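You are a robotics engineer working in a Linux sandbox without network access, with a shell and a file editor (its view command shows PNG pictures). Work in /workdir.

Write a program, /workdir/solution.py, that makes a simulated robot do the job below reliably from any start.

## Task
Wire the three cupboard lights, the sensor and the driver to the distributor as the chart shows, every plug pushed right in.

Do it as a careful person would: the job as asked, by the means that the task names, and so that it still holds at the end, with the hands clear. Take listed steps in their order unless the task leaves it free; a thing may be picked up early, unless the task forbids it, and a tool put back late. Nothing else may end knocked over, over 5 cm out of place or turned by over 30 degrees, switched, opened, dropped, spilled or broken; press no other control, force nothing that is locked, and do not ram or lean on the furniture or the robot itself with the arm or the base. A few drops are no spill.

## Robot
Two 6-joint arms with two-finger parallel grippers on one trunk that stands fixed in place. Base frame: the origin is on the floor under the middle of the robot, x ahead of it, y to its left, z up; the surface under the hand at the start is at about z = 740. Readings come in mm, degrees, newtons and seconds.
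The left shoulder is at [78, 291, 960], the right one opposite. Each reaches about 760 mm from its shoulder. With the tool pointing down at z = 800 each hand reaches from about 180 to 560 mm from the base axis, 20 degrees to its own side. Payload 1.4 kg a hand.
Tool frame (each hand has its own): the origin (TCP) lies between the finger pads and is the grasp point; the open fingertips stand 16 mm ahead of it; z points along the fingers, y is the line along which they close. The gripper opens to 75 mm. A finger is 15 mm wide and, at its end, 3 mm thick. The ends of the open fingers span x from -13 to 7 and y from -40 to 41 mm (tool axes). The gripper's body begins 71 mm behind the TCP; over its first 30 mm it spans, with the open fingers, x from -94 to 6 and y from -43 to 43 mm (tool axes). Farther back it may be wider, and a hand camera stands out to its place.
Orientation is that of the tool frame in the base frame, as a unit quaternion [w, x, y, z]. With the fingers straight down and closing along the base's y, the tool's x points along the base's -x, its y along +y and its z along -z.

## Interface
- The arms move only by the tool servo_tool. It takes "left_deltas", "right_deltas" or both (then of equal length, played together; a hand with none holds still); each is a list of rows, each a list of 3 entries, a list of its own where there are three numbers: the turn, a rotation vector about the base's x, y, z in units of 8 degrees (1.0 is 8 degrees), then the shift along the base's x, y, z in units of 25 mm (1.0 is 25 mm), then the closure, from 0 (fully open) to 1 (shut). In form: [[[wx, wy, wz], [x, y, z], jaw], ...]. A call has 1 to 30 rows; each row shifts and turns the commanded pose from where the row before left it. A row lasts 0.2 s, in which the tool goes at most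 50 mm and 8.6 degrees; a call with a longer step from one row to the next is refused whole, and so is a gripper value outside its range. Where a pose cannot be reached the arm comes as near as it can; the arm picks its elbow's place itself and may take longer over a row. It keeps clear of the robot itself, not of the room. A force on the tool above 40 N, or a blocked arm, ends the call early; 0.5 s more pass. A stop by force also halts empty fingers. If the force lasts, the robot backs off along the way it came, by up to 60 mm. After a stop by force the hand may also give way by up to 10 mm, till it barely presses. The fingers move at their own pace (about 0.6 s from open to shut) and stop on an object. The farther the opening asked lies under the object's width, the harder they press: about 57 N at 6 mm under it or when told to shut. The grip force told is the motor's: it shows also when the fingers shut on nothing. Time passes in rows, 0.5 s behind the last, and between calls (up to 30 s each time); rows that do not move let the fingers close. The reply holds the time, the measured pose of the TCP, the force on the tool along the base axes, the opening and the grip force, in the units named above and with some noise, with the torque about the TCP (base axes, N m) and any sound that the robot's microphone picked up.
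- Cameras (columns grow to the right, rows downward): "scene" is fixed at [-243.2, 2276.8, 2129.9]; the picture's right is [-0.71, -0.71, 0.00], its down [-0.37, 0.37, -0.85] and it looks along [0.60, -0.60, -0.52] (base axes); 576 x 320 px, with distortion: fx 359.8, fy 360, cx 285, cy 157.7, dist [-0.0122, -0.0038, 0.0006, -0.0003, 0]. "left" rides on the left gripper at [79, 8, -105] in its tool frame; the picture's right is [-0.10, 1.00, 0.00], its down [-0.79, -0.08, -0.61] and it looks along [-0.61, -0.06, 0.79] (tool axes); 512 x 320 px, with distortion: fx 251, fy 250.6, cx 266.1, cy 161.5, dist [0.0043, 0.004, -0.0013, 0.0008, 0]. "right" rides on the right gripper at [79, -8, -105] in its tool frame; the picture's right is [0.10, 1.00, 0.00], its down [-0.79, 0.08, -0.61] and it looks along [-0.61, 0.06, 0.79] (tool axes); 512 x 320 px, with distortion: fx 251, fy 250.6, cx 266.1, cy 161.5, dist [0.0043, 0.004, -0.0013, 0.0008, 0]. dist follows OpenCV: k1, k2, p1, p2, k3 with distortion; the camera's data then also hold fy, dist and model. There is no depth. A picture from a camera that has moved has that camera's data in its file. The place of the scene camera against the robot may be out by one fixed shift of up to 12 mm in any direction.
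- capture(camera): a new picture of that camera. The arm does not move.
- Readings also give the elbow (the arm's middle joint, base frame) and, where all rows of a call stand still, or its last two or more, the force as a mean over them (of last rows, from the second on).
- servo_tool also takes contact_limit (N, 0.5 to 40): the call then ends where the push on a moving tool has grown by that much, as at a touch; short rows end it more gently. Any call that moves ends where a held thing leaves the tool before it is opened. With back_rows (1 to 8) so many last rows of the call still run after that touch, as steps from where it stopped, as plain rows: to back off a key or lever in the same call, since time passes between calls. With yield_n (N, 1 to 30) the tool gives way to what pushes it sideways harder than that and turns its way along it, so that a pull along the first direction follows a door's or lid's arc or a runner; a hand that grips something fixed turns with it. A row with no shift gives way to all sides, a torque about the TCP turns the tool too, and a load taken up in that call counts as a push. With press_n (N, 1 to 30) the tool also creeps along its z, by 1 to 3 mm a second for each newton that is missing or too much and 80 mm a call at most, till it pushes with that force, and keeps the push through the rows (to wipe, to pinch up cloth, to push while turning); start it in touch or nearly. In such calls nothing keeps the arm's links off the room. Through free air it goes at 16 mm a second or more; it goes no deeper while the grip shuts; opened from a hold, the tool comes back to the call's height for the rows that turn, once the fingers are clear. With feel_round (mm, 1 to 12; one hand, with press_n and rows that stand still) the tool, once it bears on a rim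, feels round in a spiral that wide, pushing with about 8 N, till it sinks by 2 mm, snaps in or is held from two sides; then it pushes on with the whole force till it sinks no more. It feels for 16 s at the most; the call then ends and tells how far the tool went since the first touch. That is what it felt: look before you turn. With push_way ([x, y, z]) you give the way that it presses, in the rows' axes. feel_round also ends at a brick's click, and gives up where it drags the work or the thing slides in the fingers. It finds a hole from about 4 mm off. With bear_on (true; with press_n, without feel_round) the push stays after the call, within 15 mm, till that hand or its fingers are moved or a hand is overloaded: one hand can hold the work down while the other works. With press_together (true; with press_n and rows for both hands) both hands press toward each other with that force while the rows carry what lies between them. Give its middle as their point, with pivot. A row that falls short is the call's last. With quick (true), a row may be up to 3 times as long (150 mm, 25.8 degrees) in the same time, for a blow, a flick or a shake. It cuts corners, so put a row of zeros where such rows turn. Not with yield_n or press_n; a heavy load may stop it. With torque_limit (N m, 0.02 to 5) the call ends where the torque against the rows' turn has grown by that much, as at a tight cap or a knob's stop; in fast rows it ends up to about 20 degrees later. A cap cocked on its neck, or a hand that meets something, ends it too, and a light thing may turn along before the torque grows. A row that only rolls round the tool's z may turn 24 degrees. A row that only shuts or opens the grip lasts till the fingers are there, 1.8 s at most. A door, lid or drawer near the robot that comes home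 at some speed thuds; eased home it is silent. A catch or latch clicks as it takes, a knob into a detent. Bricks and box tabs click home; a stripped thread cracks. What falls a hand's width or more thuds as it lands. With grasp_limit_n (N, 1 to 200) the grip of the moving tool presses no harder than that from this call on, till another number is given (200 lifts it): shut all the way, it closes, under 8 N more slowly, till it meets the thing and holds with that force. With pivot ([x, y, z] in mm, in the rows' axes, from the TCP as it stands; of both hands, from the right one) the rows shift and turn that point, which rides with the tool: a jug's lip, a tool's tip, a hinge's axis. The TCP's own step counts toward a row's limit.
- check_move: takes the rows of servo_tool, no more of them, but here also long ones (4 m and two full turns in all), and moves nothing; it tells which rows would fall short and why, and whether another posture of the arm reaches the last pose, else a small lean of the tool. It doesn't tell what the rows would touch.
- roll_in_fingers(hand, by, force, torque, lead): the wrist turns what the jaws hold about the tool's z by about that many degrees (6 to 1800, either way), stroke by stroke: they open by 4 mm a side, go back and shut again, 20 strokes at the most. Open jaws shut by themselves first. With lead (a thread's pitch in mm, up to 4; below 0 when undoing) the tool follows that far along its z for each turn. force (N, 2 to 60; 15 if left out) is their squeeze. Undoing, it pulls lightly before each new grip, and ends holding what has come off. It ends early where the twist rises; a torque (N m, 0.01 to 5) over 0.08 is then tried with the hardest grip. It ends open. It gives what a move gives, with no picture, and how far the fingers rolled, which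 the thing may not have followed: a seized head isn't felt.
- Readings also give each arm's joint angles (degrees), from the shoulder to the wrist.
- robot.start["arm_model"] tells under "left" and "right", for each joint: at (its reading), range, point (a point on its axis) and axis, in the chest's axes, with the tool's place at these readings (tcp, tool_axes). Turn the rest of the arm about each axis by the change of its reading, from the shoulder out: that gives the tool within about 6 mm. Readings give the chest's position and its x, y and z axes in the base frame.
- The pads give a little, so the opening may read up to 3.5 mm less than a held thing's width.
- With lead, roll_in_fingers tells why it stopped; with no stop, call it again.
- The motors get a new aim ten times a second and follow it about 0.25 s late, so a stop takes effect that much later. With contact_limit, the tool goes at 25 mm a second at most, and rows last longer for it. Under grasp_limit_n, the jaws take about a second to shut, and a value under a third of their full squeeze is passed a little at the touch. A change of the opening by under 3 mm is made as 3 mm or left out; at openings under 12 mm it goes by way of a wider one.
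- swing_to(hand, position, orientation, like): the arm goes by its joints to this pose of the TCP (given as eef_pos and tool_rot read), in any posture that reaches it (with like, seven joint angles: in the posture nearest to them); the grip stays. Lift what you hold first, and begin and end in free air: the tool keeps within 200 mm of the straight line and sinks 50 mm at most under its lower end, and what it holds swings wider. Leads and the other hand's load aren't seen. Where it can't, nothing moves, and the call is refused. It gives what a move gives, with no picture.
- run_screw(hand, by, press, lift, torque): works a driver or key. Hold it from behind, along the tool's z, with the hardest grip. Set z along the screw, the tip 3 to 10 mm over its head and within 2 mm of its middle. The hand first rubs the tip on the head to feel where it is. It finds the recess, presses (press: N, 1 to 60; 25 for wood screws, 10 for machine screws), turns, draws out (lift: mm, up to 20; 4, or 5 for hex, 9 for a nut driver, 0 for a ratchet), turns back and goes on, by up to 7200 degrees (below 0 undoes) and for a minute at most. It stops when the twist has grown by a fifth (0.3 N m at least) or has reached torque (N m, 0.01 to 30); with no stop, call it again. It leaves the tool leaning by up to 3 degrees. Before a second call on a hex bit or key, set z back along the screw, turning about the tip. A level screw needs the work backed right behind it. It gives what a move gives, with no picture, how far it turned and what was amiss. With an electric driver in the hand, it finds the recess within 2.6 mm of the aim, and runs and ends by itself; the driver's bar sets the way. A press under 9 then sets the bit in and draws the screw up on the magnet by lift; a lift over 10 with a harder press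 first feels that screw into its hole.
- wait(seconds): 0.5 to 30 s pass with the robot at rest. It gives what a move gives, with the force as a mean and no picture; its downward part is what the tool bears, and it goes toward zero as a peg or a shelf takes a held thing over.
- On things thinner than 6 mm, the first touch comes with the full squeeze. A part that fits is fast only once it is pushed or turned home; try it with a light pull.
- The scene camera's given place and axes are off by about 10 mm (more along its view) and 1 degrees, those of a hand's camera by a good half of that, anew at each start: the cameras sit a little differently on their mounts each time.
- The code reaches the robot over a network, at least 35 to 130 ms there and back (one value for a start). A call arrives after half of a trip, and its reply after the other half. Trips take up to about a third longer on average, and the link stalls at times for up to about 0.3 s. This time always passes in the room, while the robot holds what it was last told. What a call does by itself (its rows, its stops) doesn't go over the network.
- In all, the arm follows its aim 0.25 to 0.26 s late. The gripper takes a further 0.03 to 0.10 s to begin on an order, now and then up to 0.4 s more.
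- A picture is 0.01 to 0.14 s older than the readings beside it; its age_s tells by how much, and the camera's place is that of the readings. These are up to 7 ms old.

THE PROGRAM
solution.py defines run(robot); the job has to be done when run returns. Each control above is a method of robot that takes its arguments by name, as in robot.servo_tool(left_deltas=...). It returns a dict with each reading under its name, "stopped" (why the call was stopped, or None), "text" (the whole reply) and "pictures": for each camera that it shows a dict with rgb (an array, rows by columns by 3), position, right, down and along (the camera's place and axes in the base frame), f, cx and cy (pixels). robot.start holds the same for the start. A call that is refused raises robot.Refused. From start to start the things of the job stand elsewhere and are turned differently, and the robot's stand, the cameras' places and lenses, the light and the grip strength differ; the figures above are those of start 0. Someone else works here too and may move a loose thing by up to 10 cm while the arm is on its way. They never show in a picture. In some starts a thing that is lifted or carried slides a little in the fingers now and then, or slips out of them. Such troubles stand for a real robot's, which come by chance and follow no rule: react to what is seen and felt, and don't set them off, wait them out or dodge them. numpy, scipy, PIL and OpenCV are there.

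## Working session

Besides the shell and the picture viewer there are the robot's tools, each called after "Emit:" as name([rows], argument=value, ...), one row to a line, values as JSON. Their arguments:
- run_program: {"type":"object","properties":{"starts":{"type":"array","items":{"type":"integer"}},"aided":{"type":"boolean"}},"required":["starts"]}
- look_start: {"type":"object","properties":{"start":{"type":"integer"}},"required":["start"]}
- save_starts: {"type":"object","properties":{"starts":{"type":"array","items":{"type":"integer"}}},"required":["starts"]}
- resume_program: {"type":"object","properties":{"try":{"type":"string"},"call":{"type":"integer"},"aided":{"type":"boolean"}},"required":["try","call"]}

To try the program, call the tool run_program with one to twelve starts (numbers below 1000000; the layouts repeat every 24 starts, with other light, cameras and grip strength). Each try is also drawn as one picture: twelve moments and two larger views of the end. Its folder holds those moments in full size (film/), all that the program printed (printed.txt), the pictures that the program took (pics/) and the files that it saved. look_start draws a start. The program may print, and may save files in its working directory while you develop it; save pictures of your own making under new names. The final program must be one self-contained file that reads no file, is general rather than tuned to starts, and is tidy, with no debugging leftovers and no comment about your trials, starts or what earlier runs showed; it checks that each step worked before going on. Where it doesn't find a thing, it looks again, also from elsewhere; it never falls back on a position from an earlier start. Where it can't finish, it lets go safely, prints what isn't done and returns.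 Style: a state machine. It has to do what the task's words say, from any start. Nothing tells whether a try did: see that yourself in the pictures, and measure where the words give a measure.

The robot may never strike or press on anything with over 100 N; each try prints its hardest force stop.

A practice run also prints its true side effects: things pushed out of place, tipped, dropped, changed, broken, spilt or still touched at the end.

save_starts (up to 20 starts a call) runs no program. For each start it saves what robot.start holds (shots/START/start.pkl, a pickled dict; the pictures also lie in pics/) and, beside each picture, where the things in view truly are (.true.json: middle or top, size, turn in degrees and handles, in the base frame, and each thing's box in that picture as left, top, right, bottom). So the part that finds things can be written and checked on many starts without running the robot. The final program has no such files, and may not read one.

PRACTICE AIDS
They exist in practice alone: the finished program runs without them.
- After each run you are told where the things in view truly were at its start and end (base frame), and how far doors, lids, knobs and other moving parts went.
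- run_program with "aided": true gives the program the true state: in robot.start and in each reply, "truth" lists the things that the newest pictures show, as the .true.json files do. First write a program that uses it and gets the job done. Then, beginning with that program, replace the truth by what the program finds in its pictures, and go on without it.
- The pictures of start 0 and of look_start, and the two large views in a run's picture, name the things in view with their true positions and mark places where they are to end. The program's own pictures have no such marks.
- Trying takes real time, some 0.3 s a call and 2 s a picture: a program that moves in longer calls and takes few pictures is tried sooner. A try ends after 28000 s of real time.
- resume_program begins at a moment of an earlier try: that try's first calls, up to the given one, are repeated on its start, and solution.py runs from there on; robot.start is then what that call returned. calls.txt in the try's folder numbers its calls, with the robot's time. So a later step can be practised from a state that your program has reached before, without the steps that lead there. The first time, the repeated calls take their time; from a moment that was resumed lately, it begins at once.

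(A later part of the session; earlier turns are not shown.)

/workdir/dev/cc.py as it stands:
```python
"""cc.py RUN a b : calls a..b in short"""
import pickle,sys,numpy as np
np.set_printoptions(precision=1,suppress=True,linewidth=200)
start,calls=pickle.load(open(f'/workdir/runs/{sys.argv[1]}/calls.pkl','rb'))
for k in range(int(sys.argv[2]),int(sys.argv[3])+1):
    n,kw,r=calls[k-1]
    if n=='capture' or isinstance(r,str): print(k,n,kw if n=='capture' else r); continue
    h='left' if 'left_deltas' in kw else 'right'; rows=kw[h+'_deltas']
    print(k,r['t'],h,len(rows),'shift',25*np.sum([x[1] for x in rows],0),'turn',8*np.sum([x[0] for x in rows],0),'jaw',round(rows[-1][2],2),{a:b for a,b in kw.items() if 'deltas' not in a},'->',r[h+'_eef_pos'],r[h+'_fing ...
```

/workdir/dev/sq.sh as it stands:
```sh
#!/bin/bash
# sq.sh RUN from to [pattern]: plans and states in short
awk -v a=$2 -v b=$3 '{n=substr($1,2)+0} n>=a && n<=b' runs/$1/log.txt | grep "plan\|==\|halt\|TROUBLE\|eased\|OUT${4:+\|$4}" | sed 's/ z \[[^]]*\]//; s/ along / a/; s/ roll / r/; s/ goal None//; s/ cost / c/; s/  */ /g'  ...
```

```bash
cd /workdir && wc -l src/*.py && cat src/z_job.py
```

```text
   213 src/a_geometry.py
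   167 src/b_arm.py
   194 src/c_calibration.py
   194 src/d_motion.py
   145 src/e_board.py
    73 src/f_chart.py
   299 src/g_leads.py
   263 src/h_plans.py
    62 src/i_outlines.py
   132 src/j_wiring.py
   506 src/z_job.py
  2248 total
# ----------------------------------------------------------------------------------------------------------------
# The job
# ----------------------------------------------------------------------------------------------------------------

# Hand poses for the first look round, as (x, y on the arm's own side, z, heading to that side, tilt).
OVERVIEW = ((300, 330, 960, 0, -5), (330, 150, 980, 0, 10), (370, 220, 950, 0, 28), (380, 20, 950, -20, 22),
            (290, 60, 920, -30, 0))
SOCKETS = (*LAMPS, *TERMINALS.values())
LIFT, CARRY = 24.0, 52.0
FLEX = 0.35  # mm that the hand seems to advance for each newton that it pushes with
# How to try the pin, as (left, up) from the socket and a pitch; one that misses slides down the face.
PROBES = ((0.0, 1.2, 0.0), (0.0, 3.8, 0.0), (0.0, 1.5, 0.0), (2.2, 2.5, 0.0), (-2.2, 2.5, 0.0), (0.0, 1.5, 6.0),
          (0.0, 1.5, -6.0), (0.0, -2.0, 0.0), (0.0, 2.5, 0.0), (0.0, 6.0, 3.0))
# Each push as (N, pitch, yaw): the hand rocks by these angles, and holds less hard, so that a canted pin straightens.
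PUSHES = ((4, 0, 0), (7, 0, 0), (10, 3, 0), (13, 4, 0), (16, 5, 0), (16, 4, 2), (19, 4, -2), (22, 5, 0), (25, 3, 0))
STEADY_PUSH, PUSHING_GRIP, FULL_GRIP = 10.0, 27.0, 200.0  # N; harder pushes come as pulses
PULLS = (0.0, 5.0, 9.0, 13.0)
SEATED = 4.5  # a plug that is seen farther out of its socket than this is pushed again
ASKEW = 18.0  # a plug that is pitched by more than this in the fingers is laid down and taken anew
SURE_PAIRING = 25.0
DETOUR = 5.0  # a direct plan that costs more than this is weighed against laying the plug down first
MOST_SETBACKS, MOST_RESEATS, MOST_STATES = 12, 4, 700


class State(enum.Enum):
    SURVEY = "find the board and calibrate the arms"
    CHART = "read the chart"
    SCAN = "find the loose plugs"
    CHOOSE = "choose the next plug"
    INSPECT = "look closely at the plug"
    DRAW = "draw the plug away from the board"
    TUG = "bring the plug out by its cable"
    PICK = "pick up the plug"
    LAY = "lay the plug down"
    GAUGE = "see how the plug sits in the fingers"
    INSERT = "plug it in"
    VERIFY = "check the sockets"
    RESEAT = "push a plug home again"
    RECOVER = "let go and get clear"
    FINISH = "withdraw"
    DONE = "done"


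class Job:
    """The state machine: each state's method does its step, checks it and returns the next state."""

    def __init__(self, robot):
        self.rig = Rig(robot)
        self.arms = self.rig.arms
        self.views = [View(robot.start["pictures"][arm.hand], arm) for arm in self.arms]
        self.board = self.wiring = self.table = None
        self.step = self.end = self.plan = self.grip = self.held = None
        self.is_due, self.opening = False, OPEN_GAP
        self.setbacks = self.doubts = 0

    def run(self, state=State.SURVEY):
        for count in itertools.count():
            note("==", state.name)  #DBG
            try:
                state = getattr(self, state.name.lower())()
            except Trouble as trouble:
                print(f"Could not {state.value}: {trouble}.")
                note("TROUBLE", state.name, trouble)  #DBG
                self.setbacks += 1
                state = (State.DONE if state is State.FINISH else State.FINISH if self.setbacks > MOST_SETBACKS + 2
                         else State.RECOVER)
            if state is State.DONE:
                return self.report()
            if state in (State.CHOOSE, State.VERIFY) and count > MOST_STATES:
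                state = State.FINISH

    def report(self):
        if not self.wiring:
            print("Not done: nothing is wired.")
            return
        undone = [end.colour for end in self.wiring.ends if end.socket is None or not end.snapped]
        print(f"Not done: these plugs are not right in: {', '.join(undone)}." if undone else "Done: all nine plugs are in.")

    # Looking

    def behold(self, ahead, left, height, swing, tilt, distance, arms=None):
        """A view of a place in the board's frame, by the arm on that side if it can, or None."""
        point = self.board.place(ahead, left, height)
        arms = arms or sorted(self.arms, key=lambda arm: -arm.side * point[1])
        return self.rig.behold(arms, point, self.board.heading + swing, tilt, distance)

    def vary(self, spread):
        """An offset that differs after each setback, so that a second look comes from elsewhere."""
        return spread * math.sin(2.4 * (self.setbacks + self.doubts))

    def look_round(self, arm):
        """Views of the table with open fingers, from which the camera's mount is found."""
        arm.set_gap(FULL_GAP)
        views = []
        for x, y, z, heading, tilt in OVERVIEW:
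            self.rig.reach(arm, vec(x + self.vary(20.0), arm.side * (y + self.vary(40.0)), z),
                           tool_axes(arm.side * heading + self.vary(12.0), tilt))
            views.append(self.rig.look(arm))
        groups = [views] + [list(group) for group in itertools.combinations(views, 2)]
        if arm.eye is arm.told_eye and not any(find_mount(arm, group) for group in groups):
            raise Trouble(f"the {arm.hand} fingertips do not stand out in the pictures")
        return views

    def survey(self):
        views = self.views[:2] + [view for arm in self.arms for view in self.look_round(arm)]
        survey = Survey(self.arms)
        for view in views:
            view.update()
            survey.add(view)
        survey.fit()
        self.board, likeness = Board.find(views)
        note("board", self.board.origin, self.board.heading, likeness)  #DBG
        if likeness < 0.4:
            raise Trouble("the board is not in sight")
        for arm in self.arms[::-1]:
            arm.set_gap(0.0)
            sights = [(-65, left, SOCKET_HEIGHT, 0, 30, 183) for left in (260, 130, 0, -100)]
            sights += [(-120, -50, TABLE, -85, 20, 235), (-100, 80, TABLE, -50, 20, 235), (-95, 285, TABLE, 45, 20, 235),
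                       (-120, 380, TABLE, 80, 20, 235), (-190, 300, TABLE, 0, 0, 235), (-150, 80, TABLE, 0, 0, 235)]
            for ahead, left, height, swing, tilt, distance in sights:
                view = self.behold(ahead, 30.0 + arm.side * left, height, arm.side * swing, tilt, distance, [arm])
                if view:
                    views.append(view)
                    survey.add(view)
        agreeing = survey.fit()
        sighted = self.board.refine(views, SOCKETS)
        note("survey", agreeing, sighted, *[arm.model for arm in self.arms])  #DBG
        if min(agreeing) < 150 or sighted < 8:
            raise Trouble("too few marks and sockets are seen")
        self.views = views
        return State.CHART

    def chart(self):
        readings = []
        for arm in self.arms:
            arm.set_gap(FULL_GAP)
        for left, swing, tilt, distance in ((220, 0, 52, 450), (205, 10, 58, 400), (240, -10, 55, 420), (220, 20, 50, 470)):
            view = self.behold(195.0, left + self.vary(40.0), TABLE + 110.0, swing + self.vary(8.0), tilt, distance)
            reading = view and read_chart(view, self.board, self.views)
            note("chart", reading)  #DBG
            if reading and reading in readings:
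                self.wiring, self.views = Wiring(self.board, reading), []
                return State.SCAN
            readings.append(reading)
        raise Trouble("no two readings agree")

    def scan(self):
        spots = [(-65, 370), (-180, 370), (-180, 160), (-65, 160), (-65, -50), (-180, -50), (-180, -260), (-65, -260)]
        for arm in self.arms:
            arm.set_gap(0.0)
        views = [self.behold(ahead + self.vary(15.0), left + self.vary(35.0), TABLE, self.vary(15.0), 0.0, 235.0)
                 for ahead, left in (spots[::-1] if self.arms[0] in self.rig.parked else spots)]
        self.table = Scan([view for view in views if view], self.board)
        self.wiring.update(self.table, lambda end: self.way_out(end) == math.inf)
        return State.CHOOSE

    # Deciding

    def choose(self):
        if not self.wiring.loose():
            return State.VERIFY
        steps, margin = self.wiring.steps()
        note("margin", margin, self.wiring.misfit[np.triu_indices(6, 1)].round())  #DBG
        if (margin < SURE_PAIRING or not all(step.end.in_sight for step in steps)) and self.doubts < 2:
            self.doubts += 1
            return State.SCAN
        self.step = next((step for step in steps if self.wiring.is_in_the_way(step, steps[0])), steps[0])
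        self.end, self.is_due = self.step.end, self.step is steps[0]
        self.end.plug = self.end.plug or Plug(self.end.colour, self.board.place(-25.0, self.step.socket, TABLE), self.board.axes)
        self.make_plan()
        return State.TUG if self.plan.grip.hold.action == "TUG" else State.INSPECT

    def planner(self, plug):
        end, board = self.end, self.board
        loose = [other.plug for other in self.wiring.loose() if other is not end and other.in_sight]
        seated = [seat(board, other.colour, other.socket) for other in self.wiring.seated() if other is not end]
        return Planner(self.arms, board, self.step, plug, loose, seated)

    def other_end(self):
        """The plug at the other end of the chosen lead, if it is known, and whether it is fixed there."""
        other = self.step.other
        if other is None:
            return seat(self.board, RED, DRIVER, out=-2 * HALF_LENGTH - TAIL), True
        if other.socket is not None:
            return seat(self.board, other.colour, other.socket), True
        return other.plug if other.in_sight else None, False

    def places(self, planner, stow):
        """Where the chosen plug could be laid down, given where the other end of its lead is."""
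        (other, taut), arches = self.other_end(), set(itertools.chain(*self.wiring.circuits)) - {self.step.socket}
        anchor = self.board.place(-45.0, self.step.other_socket, TABLE) if taut else other and other.place(-HALF_LENGTH - TAIL)
        return planner.places(self.table, anchor, taut, arches, stow)

    def make_plan(self, sure=True):
        end, planner = self.end, self.planner(self.end.plug)
        self.plan = cheapest([planner.direct()] if self.is_due and sure else [])
        if self.plan.cost > DETOUR:
            grips = list(planner.grips())
            detour = planner.detour(grips, self.places(planner, stow=end.colour != WHITE and not self.is_due))
            self.plan = detour if detour.cost + 1.0 < self.plan.cost else self.plan
            hardship = cheapest(grips).cost if self.plan else math.inf
            if hardship > END_TO_END.cost:
                pull = cheapest([*planner.drawings(), *planner.tugs(self.table, *self.other_end())])
                self.plan = pull if pull.cost < hardship else self.plan
        if not self.plan:
            raise Trouble(f"no hand can take the {end.colour} plug")
        p, g = self.plan, self.plan.grip  #DBG
        note("plan", end.colour, self.board.local(end.plug.centre)[:2].round(), round(end.plug.heading), "to", self.step.socket, g.arm.hand, "cost", round(p.cost, 1), "z", g.tool[:, 2], "rev" * int(g.tool[1, 1] < 0), g.hold.action, "along", round(g.hold.along), "roll", p.lean[1], "goal", p.goal and (self.board.local(p.goal.centre)[:2].round().tolist(), round(p.goal.heading)))  #DBG

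    def look_closely(self):
        """Renews the chosen plug's pose from a near view by the arm that is to handle it, if need be from the sides."""
        end, grip, sightings = self.end, self.plan.grip, []
        for arm in self.arms:
            arm.set_gap(OPEN_GAP)
        heading = heading_of(grip.pose(end.plug)[1][:, 1]) - 90.0
        for swing, tilt, handicap in ((0.0, 3.0, 0.0), (55.0, 15.0, 2.5), (-55.0, 15.0, 2.5)):
            sight = end.plug.centre, heading + swing, tilt, 205.0
            view = self.rig.behold([grip.arm], *sight) or self.rig.behold(self.arms, *sight)
            near = [plug for plug in (Scan([view], self.board).plugs(end.colour, end.plug.centre, 45.0) if view else [])
                    if plug.fit > 0.8 * LEAST_FIT[end.colour] and norm(plug.centre - end.plug.centre) < 30.0]
            note("inspect", [((p.centre - end.plug.centre) @ end.plug.axes, round(wrap(p.heading - end.plug.heading), 1), round(float(p.fit), 2), round(float(p.surety), 2)) for p in near])  #DBG
            sightings += [(0.5 * norm(plug.centre - end.plug.centre) - 10.0 * plug.fit + handicap, plug) for plug in near]
            if any(plug.fit > 1.5 * LEAST_FIT[end.colour] for plug in near):
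                break
        if not sightings:
            end.failures.append(grip)
            raise Trouble(f"the {end.colour} plug is not where it was")
        end.see(min(sightings, key=lambda sighting: sighting[0])[1])

    def inspect(self):
        self.look_closely()
        self.make_plan(sure=self.end.plug.surety > 0.6 or self.end.handled > 2)
        return State[self.plan.grip.hold.action]

    # Handling

    def close_on(self, gap=0.0):
        """Sets the open fingers about the chosen plug as planned, and closes them to this gap."""
        rig, grip, plug = self.rig, self.plan.grip, self.end.plug
        arm, (tcp, tool) = grip.arm, grip.pose(plug)
        self.end.failures.append(grip)
        self.opening = max(grip.hold.gap, OPEN_GAP)
        arm.set_gap(grip.hold.gap)
        rig.reach(arm, tcp + 19.0 * UP, tool)
        rig.move(arm, (tcp + 13.0 * UP, tool), speed=5.0)
        rig.settle(arm, tcp + 13.0 * UP, tool, (1.8, 1.0, 2.5), plug.axes)
        rig.move(arm, (tcp, tool), speed=3.5)
        note("down", (arm.true_pose()[0] - tcp) @ plug.axes, arm.force)  #DBG
        if arm.true_pose()[0][2] < tcp[2] + 6.0 or arm.force[2] < 3.0:
            rig.settle(arm, tcp, tool, (3.0, 2.0, 0.9), plug.axes, nudges=3)
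        if arm.true_pose()[0][2] > tcp[2] + 3.5:
            raise Trouble("something lies under the fingers")
        rig.grip(arm, gap)
        note("shut", (arm.true_pose()[0] - tcp) @ plug.axes, np.degrees(rotvec_of(arm.true_pose()[1] @ tool.T)), arm.gap, arm.force)  #DBG

    def take_hold(self):
        grip = self.plan.grip
        if not grip.is_holding():
            raise Trouble("the fingers did not close on the plug alone")
        self.grip = self.held = grip.closed(*grip.arm.true_pose(), self.end.plug)

    def draw(self):
        end, arm = self.end, self.plan.grip.arm
        self.close_on(2 * HALF_LENGTH - 4.0)
        at, rot = arm.true_pose()
        self.rig.tow(arm, (at + self.plan.goal.centre - end.plug.centre + 3.0 * UP, rot), speed=5.0)
        note("drawn", arm.gap, arm.force)  #DBG
        if arm.gap < 2 * HALF_LENGTH - 2.5:
            raise Trouble("the fingers did not keep it")
        end.plug.centre = self.plan.goal.centre
        self.let_go(arm)
        return State.CHOOSE

    def tug(self):
        end, arm = self.end, self.plan.grip.arm
        self.close_on()
        if not 0.2 < arm.gap < 9.0:
            raise Trouble("the fingers did not close on the cable")
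        (at, rot), pull = arm.true_pose(), self.plan.goal.centre - end.plug.centre
        self.rig.tow(arm, (at + 0.1 * pull + 6.0 * UP, rot), (at + pull + 10.0 * UP, rot), speed=8.0)
        end.plug.centre, end.failures = end.plug.centre + 0.7 * pull, [self.plan.grip]
        self.let_go(arm)
        return State.SCAN

    def pick(self):
        self.close_on()
        self.take_hold()
        self.lift()
        self.end.failures.clear()
        self.end.handled += 1
        return State.LAY if self.plan.goal else State.GAUGE

    def lift(self):
        """Raises the held plug, drawing it back from under whatever may lie on its nose and away from the board."""
        arm, plug = self.grip.arm, self.grip.below(self.end.plug)
        at, rot = arm.true_pose()
        shift = -18.0 * level(plug.heading)
        shift -= max(0.0, self.board.local(plug.centre + shift)[0] + 35.0) * self.board.axes[:, 0]
        shift *= arm.strain(at + shift + LIFT * UP, rot) < math.inf
        self.rig.tow(arm, (at + 0.2 * shift + 7.0 * UP, rot), (at + shift + LIFT * UP, rot), speed=9.0)
        self.grip.check()

    def put_down(self, grip, goal):
        arm = grip.arm
        tcp, tool = grip.pose(goal)
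        at, rot = arm.true_pose()
        over = tcp + LIFT * UP - 25.0 * level(goal.heading)
        rise = min(norm(over - at) / 4.0, CARRY - LIFT) * UP
        self.rig.tow(arm, (at + rise, rot), (over + rise, tool), (over, tool), speed=15.0)
        grip.check()
        self.rig.move(arm, (tcp + 6.0 * UP, tool), (tcp - 0.5 * UP, tool), speed=6.0)
        self.end.plug = grip.below(self.end.plug)
        self.let_go(arm)

    def let_go(self, arm):
        self.grip = None
        self.rig.grip(arm, max(arm.gap, self.opening))
        at, rot = arm.true_pose()
        if at[2] < CRUISE:
            self.rig.move(arm, (vec(at[:2], CRUISE), rot), speed=14.0)

    def lay(self):
        self.put_down(self.grip, self.plan.goal)
        return State.CHOOSE if self.is_due else State.SCAN

    # Plugging in

    def gauge(self):
        rig, end, grip = self.rig, self.end, self.grip
        toward = math.copysign(1.0, self.step.other_socket - self.step.socket)
        upright = 8.0 - math.degrees(math.atan2(grip.tool[0, 2], -grip.tool[2, 2]))
        poses = [grip.pose(seat(self.board, end.colour, self.step.socket + toward * left, SOCKET_HEIGHT + up, 95.0,
                                (upright + pitch, self.plan.lean[1])))
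                 for pitch in (0.0, 12.0) for left, up in ((35, 20), (10, 10), (-15, 20), (-40, 10))]
        poses = [pose for pose in poses if grip.arm.strain(*pose) < math.inf][:2]
        if not poses:
            raise Trouble("the hand cannot show it to its camera")
        at, rot = grip.arm.true_pose()
        views = []
        for way in ([(at + (CARRY - LIFT) * UP, rot), poses[0]], poses[-1:]):
            rig.tow(grip.arm, *way, speed=15.0)
            grip.check()
            views.append(rig.look(grip.arm))
        pitch, shift = sit_in_hand(views, self.board, grip, end.colour)
        if abs(pitch) > ASKEW and end.handled < 5:
            raise Trouble("it hangs askew in the fingers")
        self.held = grip.tipped(pitch, shift)
        return State.INSERT

    def line_up(self, out, left=0.0, up=0.0):
        """The hand's pose with the held plug so far out of its socket, and so far off the socket's axis."""
        return self.held.pose(seat(self.board, self.end.colour, self.step.socket + left, SOCKET_HEIGHT + up, out, self.plan.lean))

    def insert(self):
        rig, end, arm, pin = self.rig, self.end, self.held.arm, PIN[self.end.colour]
        *probe, pitch = PROBES[end.misses % len(PROBES)]
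        planner = self.planner(end.plug)
        self.plan = next(filter(None, (planner.way_in(self.held, pitch + skew) for skew in (0, -4, 4, -8, 8))), None)
        if not self.plan:
            raise Trouble("it sits askew in the fingers")
        rig.tow(arm, self.line_up(60.0, 26.0 * arm.side, 24.0), self.line_up(32.0, 26.0 * arm.side, 16.0), speed=12.0)
        offset = self.socket_offset(rig.look(arm)) + probe
        rig.move(arm, self.line_up(pin + 18.0, offset[0], 12.0), self.line_up(pin + 10.0, *offset), speed=10.0)
        rig.move(arm, self.line_up(pin + 5.0, *offset), speed=3.0)
        rig.settle(arm, *self.line_up(pin + 5.0, *offset), (1.8, 0.5, 0.5), self.board.axes,
                   self.held.point(HALF_LENGTH + pin), nudges=8)
        self.held.check()
        note("probe", probe, self.plan.lean)  #DBG
        return self.drive_home(offset)

    def drive_home(self, offset):
        """Pushes the plug in and lets go of it if it snaps home or sticks; else draws it back for another try."""
        end = self.end
        if self.push(offset):
            end.snapped, end.reseats = True, 0
        if end.snapped or not self.draw_back():
            end.socket, end.step, self.doubts = self.step.socket, self.step, 0
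            self.let_go(self.held.arm)
            return State.SCAN if end.snapped and self.wiring.loose() else State.VERIFY
        end.socket, end.misses = None, end.misses + 1
        if end.misses % 2 == 0:
            raise Trouble("the plug does not go home")
        return State.GAUGE

    def way_left(self, offset, force=0.0):
        """How far the held plug seems to be from home, as (out, left, up), while the hand pushes with this force."""
        (at, rot), (tcp, tool) = self.held.arm.true_pose(), self.line_up(0.0, *offset)
        tip = self.held.point(HALF_LENGTH + PIN[self.end.colour])
        return (at + rot @ tip - tcp - tool @ tip) @ self.board.axes * [-1, 1, 1] + [FLEX * force, 0, 0]

    def socket_offset(self, view):
        """How far (left, up) the open sockets near the plug's own are seen from where they are reckoned to be."""
        filled = [end.socket for end in self.wiring.ends]
        near = [left for left in SOCKETS if left not in filled and abs(left - self.step.socket) < 100.0]
        sightings = self.board.sightings(view, near, 4.0)
        note("offsets", [(left, (seen - [left, SOCKET_HEIGHT]).round(1)) for left, seen in sightings])  #DBG
        weights = [1.0 / (1.0 + abs(left - self.step.socket) / 30.0) for left, _ in sightings]
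        return sum((weight * (seen - [left, SOCKET_HEIGHT]) for weight, (left, seen) in zip(weights, sightings)),
                   np.zeros(2)) / (0.25 + sum(weights))

    def push(self, offset):
        """Feeds the pin into the socket and pushes ever harder until the plug snaps home. Tells whether it did."""
        rig, arm = self.rig, self.held.arm
        tcp, tool = self.line_up(0.0, *offset)
        tip, ahead = self.held.point(HALF_LENGTH + PIN[self.end.colour]), self.board.axes[:, 0]
        rig.heard, steady, stopped = "", 1.5, None
        rig.squeeze(arm, PUSHING_GRIP)
        rig.move(arm, (tcp, tool), speed=2.0)
        for force, pitch, yaw in PUSHES:
            out, *aside = self.way_left(offset, 0.0 if stopped else steady)
            note("  push", steady, self.way_left(offset, 0.0 if stopped else steady), arm.force, rig.heard)  #DBG
            astray = out < -5.0 or norm(aside) > 6.5 or (out > 14.0 and force > STEADY_PUSH)
            if "snap" in rig.heard or astray or "force" in str(stopped):
                break
            note("  shove", force)  #DBG
            steady, rock = min(force, STEADY_PUSH), turn(self.board.axes @ np.radians([0.0, pitch, yaw]))
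            peak, one_way, other_way = [rig.loaded(arm, spin @ tool, tip, force * ahead) for spin in (np.eye(3), rock, rock.T)]
            pulse = [peak, one_way, peak, other_way, peak] if pitch else []
            stopped = rig.ramp(arm, *pulse, *[rig.loaded(arm, tool, tip, steady * ahead)] * 2)
        rig.ramp(arm, rig.loaded(arm, tool, tip, 0.0 * ahead), pace=4.0)
        rig.squeeze(arm, FULL_GRIP)
        note("  eased", self.way_left(offset), arm.force, arm.gap, rig.heard)  #DBG
        return "snap" in rig.heard

    def draw_back(self):
        """Pulls the held plug back from its socket, harder if it sticks. Tells whether it came."""
        rig, arm, back = self.rig, self.held.arm, -self.board.axes[:, 0]
        (at, rot), tool, tip = arm.true_pose(), self.line_up(0.0)[1], self.held.point(HALF_LENGTH)
        start = at + rot @ tip
        rig.move(arm, (at + 20.0 * back, rot), speed=4.0)
        for force in PULLS:
            if force:
                rig.ramp(arm, *[rig.loaded(arm, tool, tip, force * back)] * 2)
            at, rot = arm.true_pose()
            note("  pull", force, (at + rot @ tip - start) @ self.board.axes, arm.force)  #DBG
            if (at + rot @ tip - start) @ back > 8.0 + FLEX * force:
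                return True
        rig.ramp(arm, rig.loaded(arm, tool, tip, 0.0 * back), pace=4.0)
        return False

    def way_out(self, end):
        """How far a plug is seen to stand out of its socket; if it seems to, the middle one of three looks counts."""
        outs = []
        for swing, tilt in ((0.0, 0.0), (25.0, -8.0), (-25.0, 4.0)):
            view = self.behold(-27.0, end.socket, SOCKET_HEIGHT, swing + self.vary(8.0), tilt, 180.0)
            outs += [sit_in_socket(view, self.board, end.colour, end.socket)] if view else []
            if outs and outs[0] <= SEATED:
                break
        return np.median(outs) if outs else 0.0

    def verify(self):
        for arm in self.arms:
            arm.set_gap(0.0)
        for end in sorted(self.wiring.seated(), key=lambda end: (end.snapped, -end.socket)):
            if end.reseats < (int(not self.wiring.loose()) if end.snapped else MOST_RESEATS):
                out = self.way_out(end)
                if out > SEATED or not end.snapped:
                    end.plug = seat(self.board, end.colour, end.socket, out=min(out, 8.0))
                    self.end, self.step = end, end.step
                    return State.RESEAT
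        return State.SCAN if self.wiring.loose() else State.FINISH

    def reseat(self):
        end = self.end
        end.reseats += 1
        self.plan = cheapest(self.planner(end.plug).entries[BODY_HOLDS[0]])
        if not self.plan:
            raise Trouble("no hand can reach it")
        end.plug.axes = frame(self.board.heading, *self.plan.lean)
        self.close_on()
        if self.plan.grip.arm.gap < 9.0:
            self.wiring.unseat(end)
        self.take_hold()
        return self.drive_home(np.zeros(2))

    # Ending

    def recover(self):
        grip, self.grip = self.grip, None
        if grip and grip.is_holding():
            self.lay_aside(grip)
        for arm in self.arms:
            if arm not in self.rig.parked:
                self.let_go(arm)
        if self.setbacks > MOST_SETBACKS:
            return State.FINISH
        return State.SCAN if self.wiring else State.CHART if len(self.views) > 2 else State.SURVEY

    def lay_aside(self, grip):
        """Draws the held plug back from the board and lays it on a clear spot, unless it lies on the table already."""
        at, rot = grip.arm.true_pose()
        if (at + rot @ grip.point(0.0))[2] > TABLE + 12.0:
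            back = min(LAID + 5.0 - self.board.local(grip.below(self.end.plug).centre)[0], 0.0)
            self.rig.follow(grip.arm, self.rig.path(grip.arm, [(at + back * self.board.axes[:, 0], rot)], 5.0))
            grip.check()
            planner = self.planner(grip.below(self.end.plug))
            self.put_down(grip, planner.detour([Plan(0.0, grip)], self.places(planner, stow=False)).goal or planner.plug)

    def finish(self):
        for arm in self.arms:
            self.rig.park(arm)
        return State.DONE


def run(robot):
    Job(robot).run()
```

```bash
cd /workdir && cat src/d_motion.py && cat dev/build.py
```

```text
# ----------------------------------------------------------------------------------------------------------------
# Motion: straight paths, and the joints' friction taken out by feed-forward and by closing the loop
# ----------------------------------------------------------------------------------------------------------------

FRICTION = vec(0.22, 0.65, 0.52, 0.45, 0.36, 0.33)
STICKINESS = vec(0.12, 0.17, 0.28, 0.22, 0.13, 0.15)
STIFFNESS = vec(80.0, 80.0, 80.0, 10.0, 10.0, 10.0)  # N m per radian
MOST_LAG = np.degrees(1.0 / STIFFNESS) + FRICTION  # a nudge leans on what it may touch with 1 N m at the most
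MOST_ROWS, ROW_TURN, ELBOW_TURN = 30, 7.0, 3.0
CRUISE = TABLE + 90.0
SNAG = 14.0  # N
GAZE = vec(-0.39, 0.0, 0.92)  # in the tool frame: where the camera sees past the fingers


class Trouble(Exception):
    """A step did not work out."""


class Rig:
    """Moves the arms and takes their pictures."""

    def __init__(self, robot):
        self.robot = robot
        self.arms = [Arm(robot.start, hand) for hand in HANDS]
        self.parked, self.heard = set(), ""

    @staticmethod
    def rows_between(arm, start, end, shift, angle):
        """How many rows of so long a shift or so wide an angle lead from one posture to another."""
        (a, a_tool), (b, b_tool) = arm.chain.forward(start)[:2], arm.chain.forward(end)[:2]
        return max(norm(b - a) / shift, math.degrees(norm(rotvec_of(b_tool @ a_tool.T))) / angle, 1e-6)

    def play(self, arm, aims, **limits):
        """Commands these motor angles, one to a row. Returns why the rows ended early, if they did."""
        steps = zip(np.vstack([arm.aim, aims]), aims)
        aims = [q for a, b in steps for q in np.linspace(a, b, 2 + int(self.rows_between(arm, a, b, 46.0, 8.2)))[1:]]
        for first in range(0, len(aims), MOST_ROWS):
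            part = np.vstack([arm.aim, aims[first:first + MOST_ROWS]])
            poses = [arm.chain.forward(q)[:2] for q in part]
            rows = [[(np.degrees(rotvec_of(tool @ last_tool.T)) / 8.0).tolist(), ((tcp - last) / 25.0).tolist(), arm.jaw]
                    for (last, last_tool), (tcp, tool) in zip(poses, poses[1:])]
            try:
                reply = self.robot.servo_tool(**{arm.hand + "_deltas": rows}, **limits)
            except self.robot.Refused as refusal:
                raise Trouble(f"a move was refused: {refusal}") from refusal
            arm.aim = part[-1]
            for each in self.arms:
                each.read(reply)
            self.heard += str(reply.get("heard") or "")
            stopped = reply["stopped"] or ("out of reach" if "out of reach" in reply["text"] else None)
            if stopped and "the measured one" in stopped:
                arm.aim = arm.q.copy()
            elif stopped:
                line = np.vstack([np.linspace(a, b, 20) for a, b in zip(part, part[1:])])
                arm.aim = line[norm(line - arm.q, 1).argmin()]
            if stopped:
                return stopped
        return None

    def path(self, arm, poses, speed):
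        """Motor angles, a row apart, that lead on straight lines by way of these poses of the tool to the last one."""
        knots, rows = [arm.q], [0.0]
        for number, (tcp, tool) in enumerate(poses, 1):
            start, (goal, miss) = knots[-1], arm.solve(tcp, tool)
            if miss > (3.0 if number == len(poses) else 30.0):
                raise Trouble(f"the {arm.hand} hand cannot reach {np.round(tcp).tolist()}")
            origin = arm.true_pose(start)[0]
            for part in np.linspace(0, 1, 2 + int(norm(tcp - origin) / 25 + np.abs(goal - start).max() / 12))[1:]:
                q = start + part * (goal - start)
                at, rot = origin + part * (tcp - origin), arm.true_pose(q)[1]
                straight, miss = arm.solve(at, rot, q)
                if part < 1.0 and arm.evasion(straight).any():
                    straight, miss = arm.solve(at + arm.evasion(straight), rot, q)
                knots.append(straight if miss < 1.0 else q)
                stretch = abs(min(knots[-1][2], SLOW_ELBOW) - min(knots[-2][2], SLOW_ELBOW))
                rows.append(rows[-1] + max(self.rows_between(arm, *knots[-2:], speed, ROW_TURN), stretch / ELBOW_TURN))
        pace = np.cumsum([0.5] + [1.0] * math.ceil(rows[-1] - 1.3) + [0.55, 0.25])
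        return np.transpose([np.interp(pace / pace[-1] * rows[-1], rows, joint) for joint in np.transpose(knots)])

    def follow(self, arm, path, **limits):
        """Plays a path with each joint's aim ahead of it by that joint's friction."""
        way, aims = np.clip((arm.aim - arm.q) / FRICTION, -1, 1), []
        for before, q in zip(np.vstack([arm.q, path]), path):
            way = np.clip(way + (q - before) / 0.06, -1, 1)
            aims.append(q + FRICTION * way)
        stopped = self.play(arm, aims, **limits)
        if not stopped:
            drift = arm.aim - arm.q - FRICTION * way
            arm.aim = arm.aim - drift * (0.2 if np.abs(drift).max() < 1.2 else 1.0)
        return stopped

    def move(self, arm, *poses, speed=38.0):
        """Goes through these poses of the tool, in free air."""
        stopped = self.follow(arm, self.path(arm, poses, speed))
        if stopped:
            raise Trouble(f"the {arm.hand} arm was stopped: {stopped}")

    def tow(self, arm, *poses, speed):
        """Goes through these poses among the leads, and back the way it came if one of them holds the hand."""
        path, done, halts = self.path(arm, poses, speed), 0, 0
        places = np.array([arm.true_pose(q)[0] for q in path])
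        while self.follow(arm, path[done:], contact_limit=SNAG):
            reached = (norm(places - arm.true_pose()[0], 1) + 0.3 * norm(path - arm.q, 1)).argmin()
            done, halts = reached, halts + 1 if reached <= done + 1 else 1
            note("   halt", done, len(path), arm.force)  #DBG
            if halts > 1:
                self.follow(arm, path[done::-1], contact_limit=SNAG)
                raise Trouble(f"a lead holds the {arm.hand} hand back")

    def settle(self, arm, tcp, tool, tolerance, axes, tip=FINGERTIP, nudges=10):
        """Nudges the joints that promise most until a point of the tool is in place, along the given axes."""
        scale = np.diag(1.0 / vec(tolerance)) @ axes.T
        for attempt in range(nudges + 1):
            at, rot = arm.true_pose()
            points, joints = arm.chain.forward(arm.q)[2:]
            error = vec(scale @ (tcp + tool @ tip - at - rot @ tip), np.degrees(rotvec_of(tool @ rot.T)) / 2.5)
            note("   settle", attempt, error.round(1))  #DBG
            if norm(error) < 1.0 + 0.06 * attempt or attempt == nudges:
                return norm(error) < 2.0
            effect = np.vstack([scale @ np.radians(np.cross(joints, at + rot @ tip - points)).T, joints.T / 2.5])
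            plans = []
            for used in itertools.product((0.0, 1.0), repeat=6):
                part = effect * used
                step = np.linalg.solve(part.T @ part + 0.05 * np.eye(6), part.T @ error)
                plans.append((3.0 * norm(error - part @ step) ** 2 + norm(part * STICKINESS) ** 2, step))
            step = min(plans[1:], key=lambda plan: plan[0])[1]
            way, lag = np.sign(step) * (np.abs(step) > 0.01), arm.aim - arm.q
            lag = np.where(way, way * np.maximum(0.8 * FRICTION, way * lag), np.clip(lag, -FRICTION / 2, FRICTION / 2))
            aim = arm.q + step + np.clip(lag, -MOST_LAG, MOST_LAG)
            if self.play(arm, np.linspace(arm.aim, aim, 3 + int(np.abs(step).max()))[1:]):
                return False

    def loaded(self, arm, tool, tip, force):
        """The motor angles that hold a point of the tool where it is, in these axes and against this force."""
        at, rot = arm.true_pose()
        q = arm.solve(at + (rot - tool) @ tip, tool, arm.q)[0]
        at, rot, points, axes = arm.chain.forward(q)
        return q + np.degrees(np.cross(axes, (at + rot @ tip - points) / 1000.0) @ force / STIFFNESS)

    def ramp(self, arm, *aims, pace=2.5):
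        """Leads the motors' aims evenly through these angles, by so many degrees a row at the most."""
        rows = [arm.aim]
        for aim in aims:
            rows += list(np.linspace(rows[-1], aim, 2 + int(np.abs(aim - rows[-1]).max() / pace))[1:])
        return self.play(arm, rows[1:])

    def grip(self, arm, gap):
        """Opens or shuts the fingers where they are."""
        arm.set_gap(gap)
        self.play(arm, [arm.aim] * 3)

    def squeeze(self, arm, force):
        self.play(arm, [arm.aim] * 2, grasp_limit_n=force)

    def travel(self, arm, tcp, tool):
        """Goes to a pose by way of the cruising height."""
        at, rot = arm.true_pose()
        over = vec(tcp[:2], max(tcp[2], CRUISE))
        way = [(vec(at[:2], CRUISE), rot)] if at[2] < CRUISE - 10.0 else []
        self.parked.discard(arm)
        self.move(arm, *way, (over, tool))
        if tcp[2] < CRUISE:
            self.move(arm, (tcp, tool), speed=20.0)

    def park(self, arm):
        if arm not in self.parked:
            self.travel(arm, vec(230.0, 430.0 * arm.side, 1000.0), tool_axes(30.0 * arm.side))
            self.parked.add(arm)

    def reach(self, arm, tcp, tool):
        """Goes to a pose after the other arm has made room."""
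        self.park(self.arms[1 - self.arms.index(arm)])
        self.travel(arm, tcp, tool)

    def look(self, arm):
        picture = self.robot.capture(camera=arm.hand)["pictures"][arm.hand]
        arm.read_picture(picture)
        return View(picture, arm)

    def behold(self, arms, point, heading, tilt, distance):
        """A view of a point from as near to this direction as one of the arms gets, or None."""
        options = []
        for swing, lean, (rank, arm) in itertools.product((0, -20, 20, -45, 45), (0, 12, -10, 25, 40), enumerate(arms)):
            tool = tool_axes(heading + swing, tilt + lean)
            tcp = point - tool @ (arm.eye + distance * GAZE)
            options.append((math.hypot(swing, lean) / 20.0 + 0.4 * rank, arm, tcp, tool))
        best, least = None, math.inf
        for cost, arm, tcp, tool in sorted(options, key=lambda option: option[0]):
            if cost < least and tcp[2] > BOX_TOP + 25.0:
                cost += max(arm.strain(tcp, tool) - 1.0, 0.0)
                best, least = ((arm, tcp, tool), cost) if cost < least else (best, least)
        if best:
            self.reach(*best)
        return best and self.look(best[0])
import glob,sys,re
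# build.py final | [LIMIT=s] [AS=STATE] build.py dev [experiment.py|-] [run:n[:STATE] ...]
def source(extra=None,final=False,resume=None):
    parts=[open(f).read().rstrip('\n')+'\n' for f in sorted(glob.glob('/workdir/src/*.py'))]
    s='\n\n'.join(parts)
    if final: return ''.join(l for l in s.splitlines(True) if not l.rstrip().endswith('#DBG'))
    if extra and extra!='-':
        for e in extra.split(','): s+='\n\n'+open(e).read()
    return s+f'\n\n_RESUME = {resume!r}\n'+open('/workdir/dev/hooks.py').read()
if __name__=='__main__':
    a=sys.argv+[None]*5
    s=source(a[2],a[1]=='final',[('/workdir/runs/'+x.split(':')[0],int(x.split(':')[1]),(x.split(':')+[None])[2]) for x in a[3:] if x])
    import os
    if a[1]!='final' and os.environ.get('LIMIT'): s=s.replace('_LIMIT = 1800','_LIMIT = '+os.environ['LIMIT'])
    if os.environ.get('AS'): s=s.replace('_RESUME_AS = None','_RESUME_AS = %r'%os.environ['AS'])
    compile(s,'solution.py','exec'); open('/workdir/solution.py','w').write(s); print(len(s.splitlines()),'lines')
```

```bash
cd /workdir && python3 dev/cc.py 033_start218 596 616; dev/sq.sh 033_start218 560 640; cat dev/hooks.py | head -80
```

```text
596 988.0 left 2 shift [-1.  -1.4  1.1] turn [-0.7  0.   1.2] jaw 1.0 {} -> [439.4, 15.1, 785.2] 11.9 [0.2, -0.4, -0.2] [ 39.4  47.5   0.   82.6  34.2 106.7  40.6]  
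597 989.0 left 2 shift [ 2.9 -1.   0.7] turn [ 0.  -0.7 -1.3] jaw 1.0 {} -> [439.9, 15.7, 784.9] 11.9 [-2.2, 2.0, 1.5] [ 39.3  47.6   0.   82.5  34.2 106.7  39.7]  
598 990.0 left 2 shift [ 0.9 -1.7  0.2] turn [-0.5 -0.2 -0.1] jaw 1.0 {} -> [441.5, 13.7, 785.6] 11.9 [0.1, 0.4, -0.4] [ 39.4  47.5   0.   82.5  33.5 106.7  39.7]  
599 990.9 left 2 shift [-3.6  3.9 -0.7] turn [1.  0.8 0.1] jaw 1.0 {} -> [441.0, 14.7, 785.3] 11.9 [-0.8, 0.5, 0.3] [ 39.3  47.5   0.   82.5  33.8 106.7  39.7]  
600 991.9 left 2 shift [0. 0. 0.] turn [0. 0. 0.] jaw 1.0 {'grasp_limit_n': 27.0} -> [440.2, 15.4, 785.2] 12.2 [-1.4, 2.2, 0.2] [ 39.3  47.5   0.   82.5  34.1 106.7  39.7]  
601 994.9 left 12 shift [20.5 -0.3 -1.4] turn [0.  0.1 0.1] jaw 1.0 {} -> [451.7, 15.1, 781.9] 12.2 [-5.4, 2.7, 0.4] [ 38.2  51.1   0.   76.5  37.8 105.7  38.3]  
602 996.5 left 5 shift [27.9 -7.2 14.6] turn [-2.6 -8.7  2.4] jaw 1.0 {} -> [454.7, 14.5, 780.2] 12.2 [-1.8, -2.9, 0.4] [ 38.5  50.2   0.   78.9  34.4 106.9  38.8]  
603 997.6 left 3 shift [23.3 -2.9 10.3] turn [-1.4 -4.6  1.4] jaw 1.0 {} -> [458.3, 14.0, 780.0] 12.2 [-6.8, 0.2, -0.2] [ 38.4  50.4   0.   78.7  33.7 107.3  38.9]  
604 1000.6 left 12 shift [24.1 -1.6 13.3] turn [-1.4 -4.5  1.5] jaw 1.0 {} -> [461.1, 13.8, 779.5] 12.2 [-14.7, 3.3, -0.4] [ 38.5  50.6   0.   78.7  33.  108.1  38.7]  
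605 1004.6 left 17 shift [3.  0.  0.3] turn [ 0. -0. -0.] jaw 1.0 {} -> [465.7, 14.0, 779.9] 12.2 [-14.3, 1.9, -1.4] [ 38.3  51.4   0.   77.   33.9 108.4  38.1]  snap
606 1006.0 left 4 shift [-65.    8.  -36.2] turn [ 4.6 15.3 -4.5] jaw 1.0 {} -> [463.0, 14.8, 780.7] 12.2 [-6.8, 4.5, -0.2] [ 37.9  51.6   0.   76.2  35.5 107.   37.9]  
607 1006.9 left 2 shift [0. 0. 0.] turn [0. 0. 0.] jaw 1.0 {'grasp_limit_n': 200.0} -> [463.0, 14.6, 781.0] 12.2 [-4.5, 2.6, -0.2] [ 37.9  51.7   0.   75.9  35.9 107.   37.9]  
608 1008.1 left 3 shift [0. 0. 0.] turn [0. 0. 0.] jaw 0.71 {} -> [469.5, 12.4, 785.0] 22.0 [-0.7, 0.5, 1.1] [ 37.7  51.7   0.   75.   35.4 107.   37.9]  
609 1009.7 left 5 shift [ 8.2 -0.  51.3] turn [-0.7 -1.9  0.1] jaw 0.71 {} -> [476.3, 11.8, 821.8] 22.0 [1.4, -2.5, -2.2] [ 37.4  48.9   0.   71.7  40.4 107.3  37.8]  
610 1012.1 left 10 shift [-70.9 272.1  23.1] turn [-0.4 31.   1.5] jaw 1.0 {} -> [442.1, 116.1, 849.7] 0.0 [-5.4, -3.2, -0.4] [17.9 36.9  0.  87.1 44.4 74.  17.3] stopped in row 10 (left hand): the force on the tool passed its limit at 47 N (the reading 
611 1013.4 left 3 shift [0. 0. 0.] turn [0. 0. 0.] jaw 0.71 {} -> [438.2, 99.1, 851.3] 22.0 [-0.3, 0.9, 0.6] [19.4 37.1  0.  87.1 43.5 72.  17.8]  
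612 1015.6 left 8 shift [-21.3 191.    2.5] turn [20.4 13.2 14.5] jaw 1.0 {} -> [416.6, 288.7, 850.0] 0.0 [-4.9, 0.2, -0.3] [ 0.1 38.2  0.  84.6 62.5 89.7 12.6]  
613 capture {'camera': 'left'}
614 1017.3 left 5 shift [-110.8   15.4    6.7] turn [ 2.  -1.6  0.5] jaw 1.0 {} -> [307.2, 304.3, 854.3] 0.0 [2.8, -0.4, 1.3] [ -1.7  15.3   0.  118.   51.3  92.   11.5]  
615 capture {'camera': 'left'}
616 1019.3 left 7 shift [   3.5 -206.1   -2.7] turn [ 1.4 -0.4  0.2] jaw 1.0 {} -> [309.5, 102.8, 853.2] 0.0 [-2.4, 2.7, -0.1] [ 33.   26.6   0.  101.9  56.3  90.9  46.2]  
[562 936s] plan black [-83. 24.] -57 to 80.0 left c0.3 PICK a-3 r0 > PICK > GAUGE > INSERT
[585 971s] eased [ 10.72 6.34 -12.78] [ 1.4 -2.3 -1. ] 11.9  > GAUGE > INSERT
[607 1007s] eased [-2.85 -0.06 -3.76] [-4.5 2.6 -0.2] 12.2 snap > SCAN
[610 1012s] TROUBLE SCAN the left arm was stopped: stopped in row 10 (left hand): the force on the tool passed its limit at 47 N (the readings are fro > RECOVER > SCAN > CHOOSE
[628 1033s] plan black [-32. 250.] 44 to 139.0 left c0.2 PICK a-3 r0 > INSPECT
[631 1040s] plan black [-31. 249.] 44 to 139.0 left c0.7 PICK a-3 r0 > PICK > GAUGE
# ---- development hooks ----
import pickle as _pk, time as _tm, traceback as _tb, glob as _gl, os as _os
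_LOG = []; _CALLS = []; _T = [0.0]; _T0 = [0.0]; _LIMIT = 1800; _RESUME_AS = None
def note(*a):
    _LOG.append(f"[{len(_CALLS)} {_T[0]:.0f}s] " + " ".join(str(x) for x in a))
    if a[0] == "==" and _JOB and _JOB[0].wiring: _SNAPS.append((len(_CALLS), a[1], _freeze(_JOB[0])))
import io as _io
_SNAPS = []
def _long(m): return m if len(m) > 15 else vec(m[:14], 0, 0, m[14], 0, 0)
def _freeze(job):
    class P(_pk.Pickler):
        def persistent_id(s, o):
            if isinstance(o, type) and globals().get(o.__name__) is o: return ("class", o.__name__)
            if isinstance(o, View): return ("view", o.call, o.arm.hand)
            if isinstance(o, Arm): return ("arm", o.hand)
            if isinstance(o, Scan): return ("scan", [(v.call, v.arm.hand) for v in o.views])
            if isinstance(o, Hold): return ("hold", o.along, tuple(o))
            if o is job.rig: return ("rig",)
    f = _io.BytesIO(); P(f).dump(job.__dict__)
    return dict(job=f.getvalue(), arms={a.hand: _pk.dumps({k: x for k, x in a.__dict__.items() if k != "chain"}) for a in job.arms}, parked=[a.hand for a in job.rig.parked], board=(job.board.origin, job.board.heading))
def _thaw(rec, folder, n, name=None):
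    """the job as it was at the beginning of a state in an earlier try"""
    n, name, snap = next(x for x in _pk.load(open(f"{folder}/snaps.pkl", "rb")) if x[0] == n and name in (None, x[1]))
    job = Job(rec); arms = {a.hand: a for a in job.arms}; first = {v.arm.hand: v for v in job.views}
    for h, a in arms.items(): a.__dict__.update(_pk.loads(snap["arms"][h])); a.model = _long(a.model)
    job.rig.parked = {arms[h] for h in snap["parked"]}; old = _pk.load(open(f"{folder}/views.pkl", "rb"))["views"]
    _CALLS[:] = rec._old[:n]; _T[0] = _T0[0] = [c[2]["t"] for c in _CALLS if not isinstance(c[2], str) and "t" in c[2]][-1]
    for k in old:
        if k <= n:
            v = _OLD[k] = _VIEWS[k] = View.__new__(View); v.__dict__.update(old[k]); v.arm = arms[v.__dict__.pop("hand")]; v.rgb = v.log = v._open = None
    def view(k, hand):
        if not k: return first[hand]
        v = _VIEWS[k]; v.rgb = cv2.imread(_CALLS[k - 1][2]["pictures"][hand]["file"])[:, :, ::-1].copy(); v.log = np.log(v.rgb.astype(np.float32) + 10); return v
    holds = {h.along: h for h in (*BODY_HOLDS, END_TO_END)}
    class U(_pk.Unpickler):
        def persistent_load(s, p):
            return {"class": lambda: globals()[p[1]], "view": lambda: view(*p[1:]), "arm": lambda: arms[p[1]], "rig": lambda: job.rig, "hold": lambda: Hold(*p[2]) if len(p) > 2 else holds.get(p[1], BY_THE_CABLE._replace(along=p[1])),
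                    "scan": lambda: Scan([view(*k) for k in p[1]], Board(*snap["board"]))}[p[0]]()
    job.__dict__.update(U(_io.BytesIO(snap["job"])).load())
    job.views = []
    for end in job.wiring.ends: end.__dict__ = {**End(end.colour).__dict__, **end.__dict__}
    for end in job.wiring.ends: end.failures = end.failures if isinstance(end.failures, list) else []
    return job, name
def _history(folder):
    """start and calls of an earlier try, each picture with the name of its file"""
    start, calls = _pk.load(open(f"{folder}/calls.pkl", "rb"))
    files = sorted([f for f in _gl.glob(f"{folder}/pics/*.png") if not _os.path.basename(f).startswith("000_")], key=lambda f: int(_os.path.basename(f).split("_")[0]))
    own = [p for c in calls if not isinstance(c[2], str) for p in c[2]["pictures"].values() if "file" not in p]
    for p, f in zip(own, files[len(files) - len(own):]):
        p["file"] = f
    return start, calls
class _End(BaseException):
    pass
class _Rec:
    def __init__(s, r, resume=None):
        s._r = r; s._old = []
        s.Refused = r.Refused if r else type("Refused", (Exception,), {})
        if resume:
            s.start, s._old = _history(resume[0]); s._old = s._old[:resume[1]]
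        else:
            s.start = r.start
    def __getattr__(s, n):
        def f(**k):
            if len(_CALLS) < len(s._old):
                name, kw, c = s._old[len(_CALLS)]
                if name != n or set(kw) != set(k):
                    note("DIVERGED", name, list(kw), n, list(k)); print(_LOG[-1]); raise _End()
                _CALLS.append((name, kw, c))
                if isinstance(c, str): raise s.Refused(c)
                _T0[0] = c.get("t", _T0[0])
                r = dict(c); r["pictures"] = {h: dict(p, rgb=cv2.imread(p["file"])[:, :, ::-1].copy()) for h, p in c["pictures"].items()}
            elif s._r is None or _T[0] > _T0[0] + _LIMIT:
                raise _End()
            else:
                try:
                    r = getattr(s._r, n)(**k)
                except s._r.Refused as e:
                    _CALLS.append((n, k, str(e))); raise
                c = dict(r); c["pictures"] = {h: {a: b for a, b in p.items() if a != "rgb"} for h, p in r.get("pictures", {}).items()}
                _CALLS.append((n, k, c))
```

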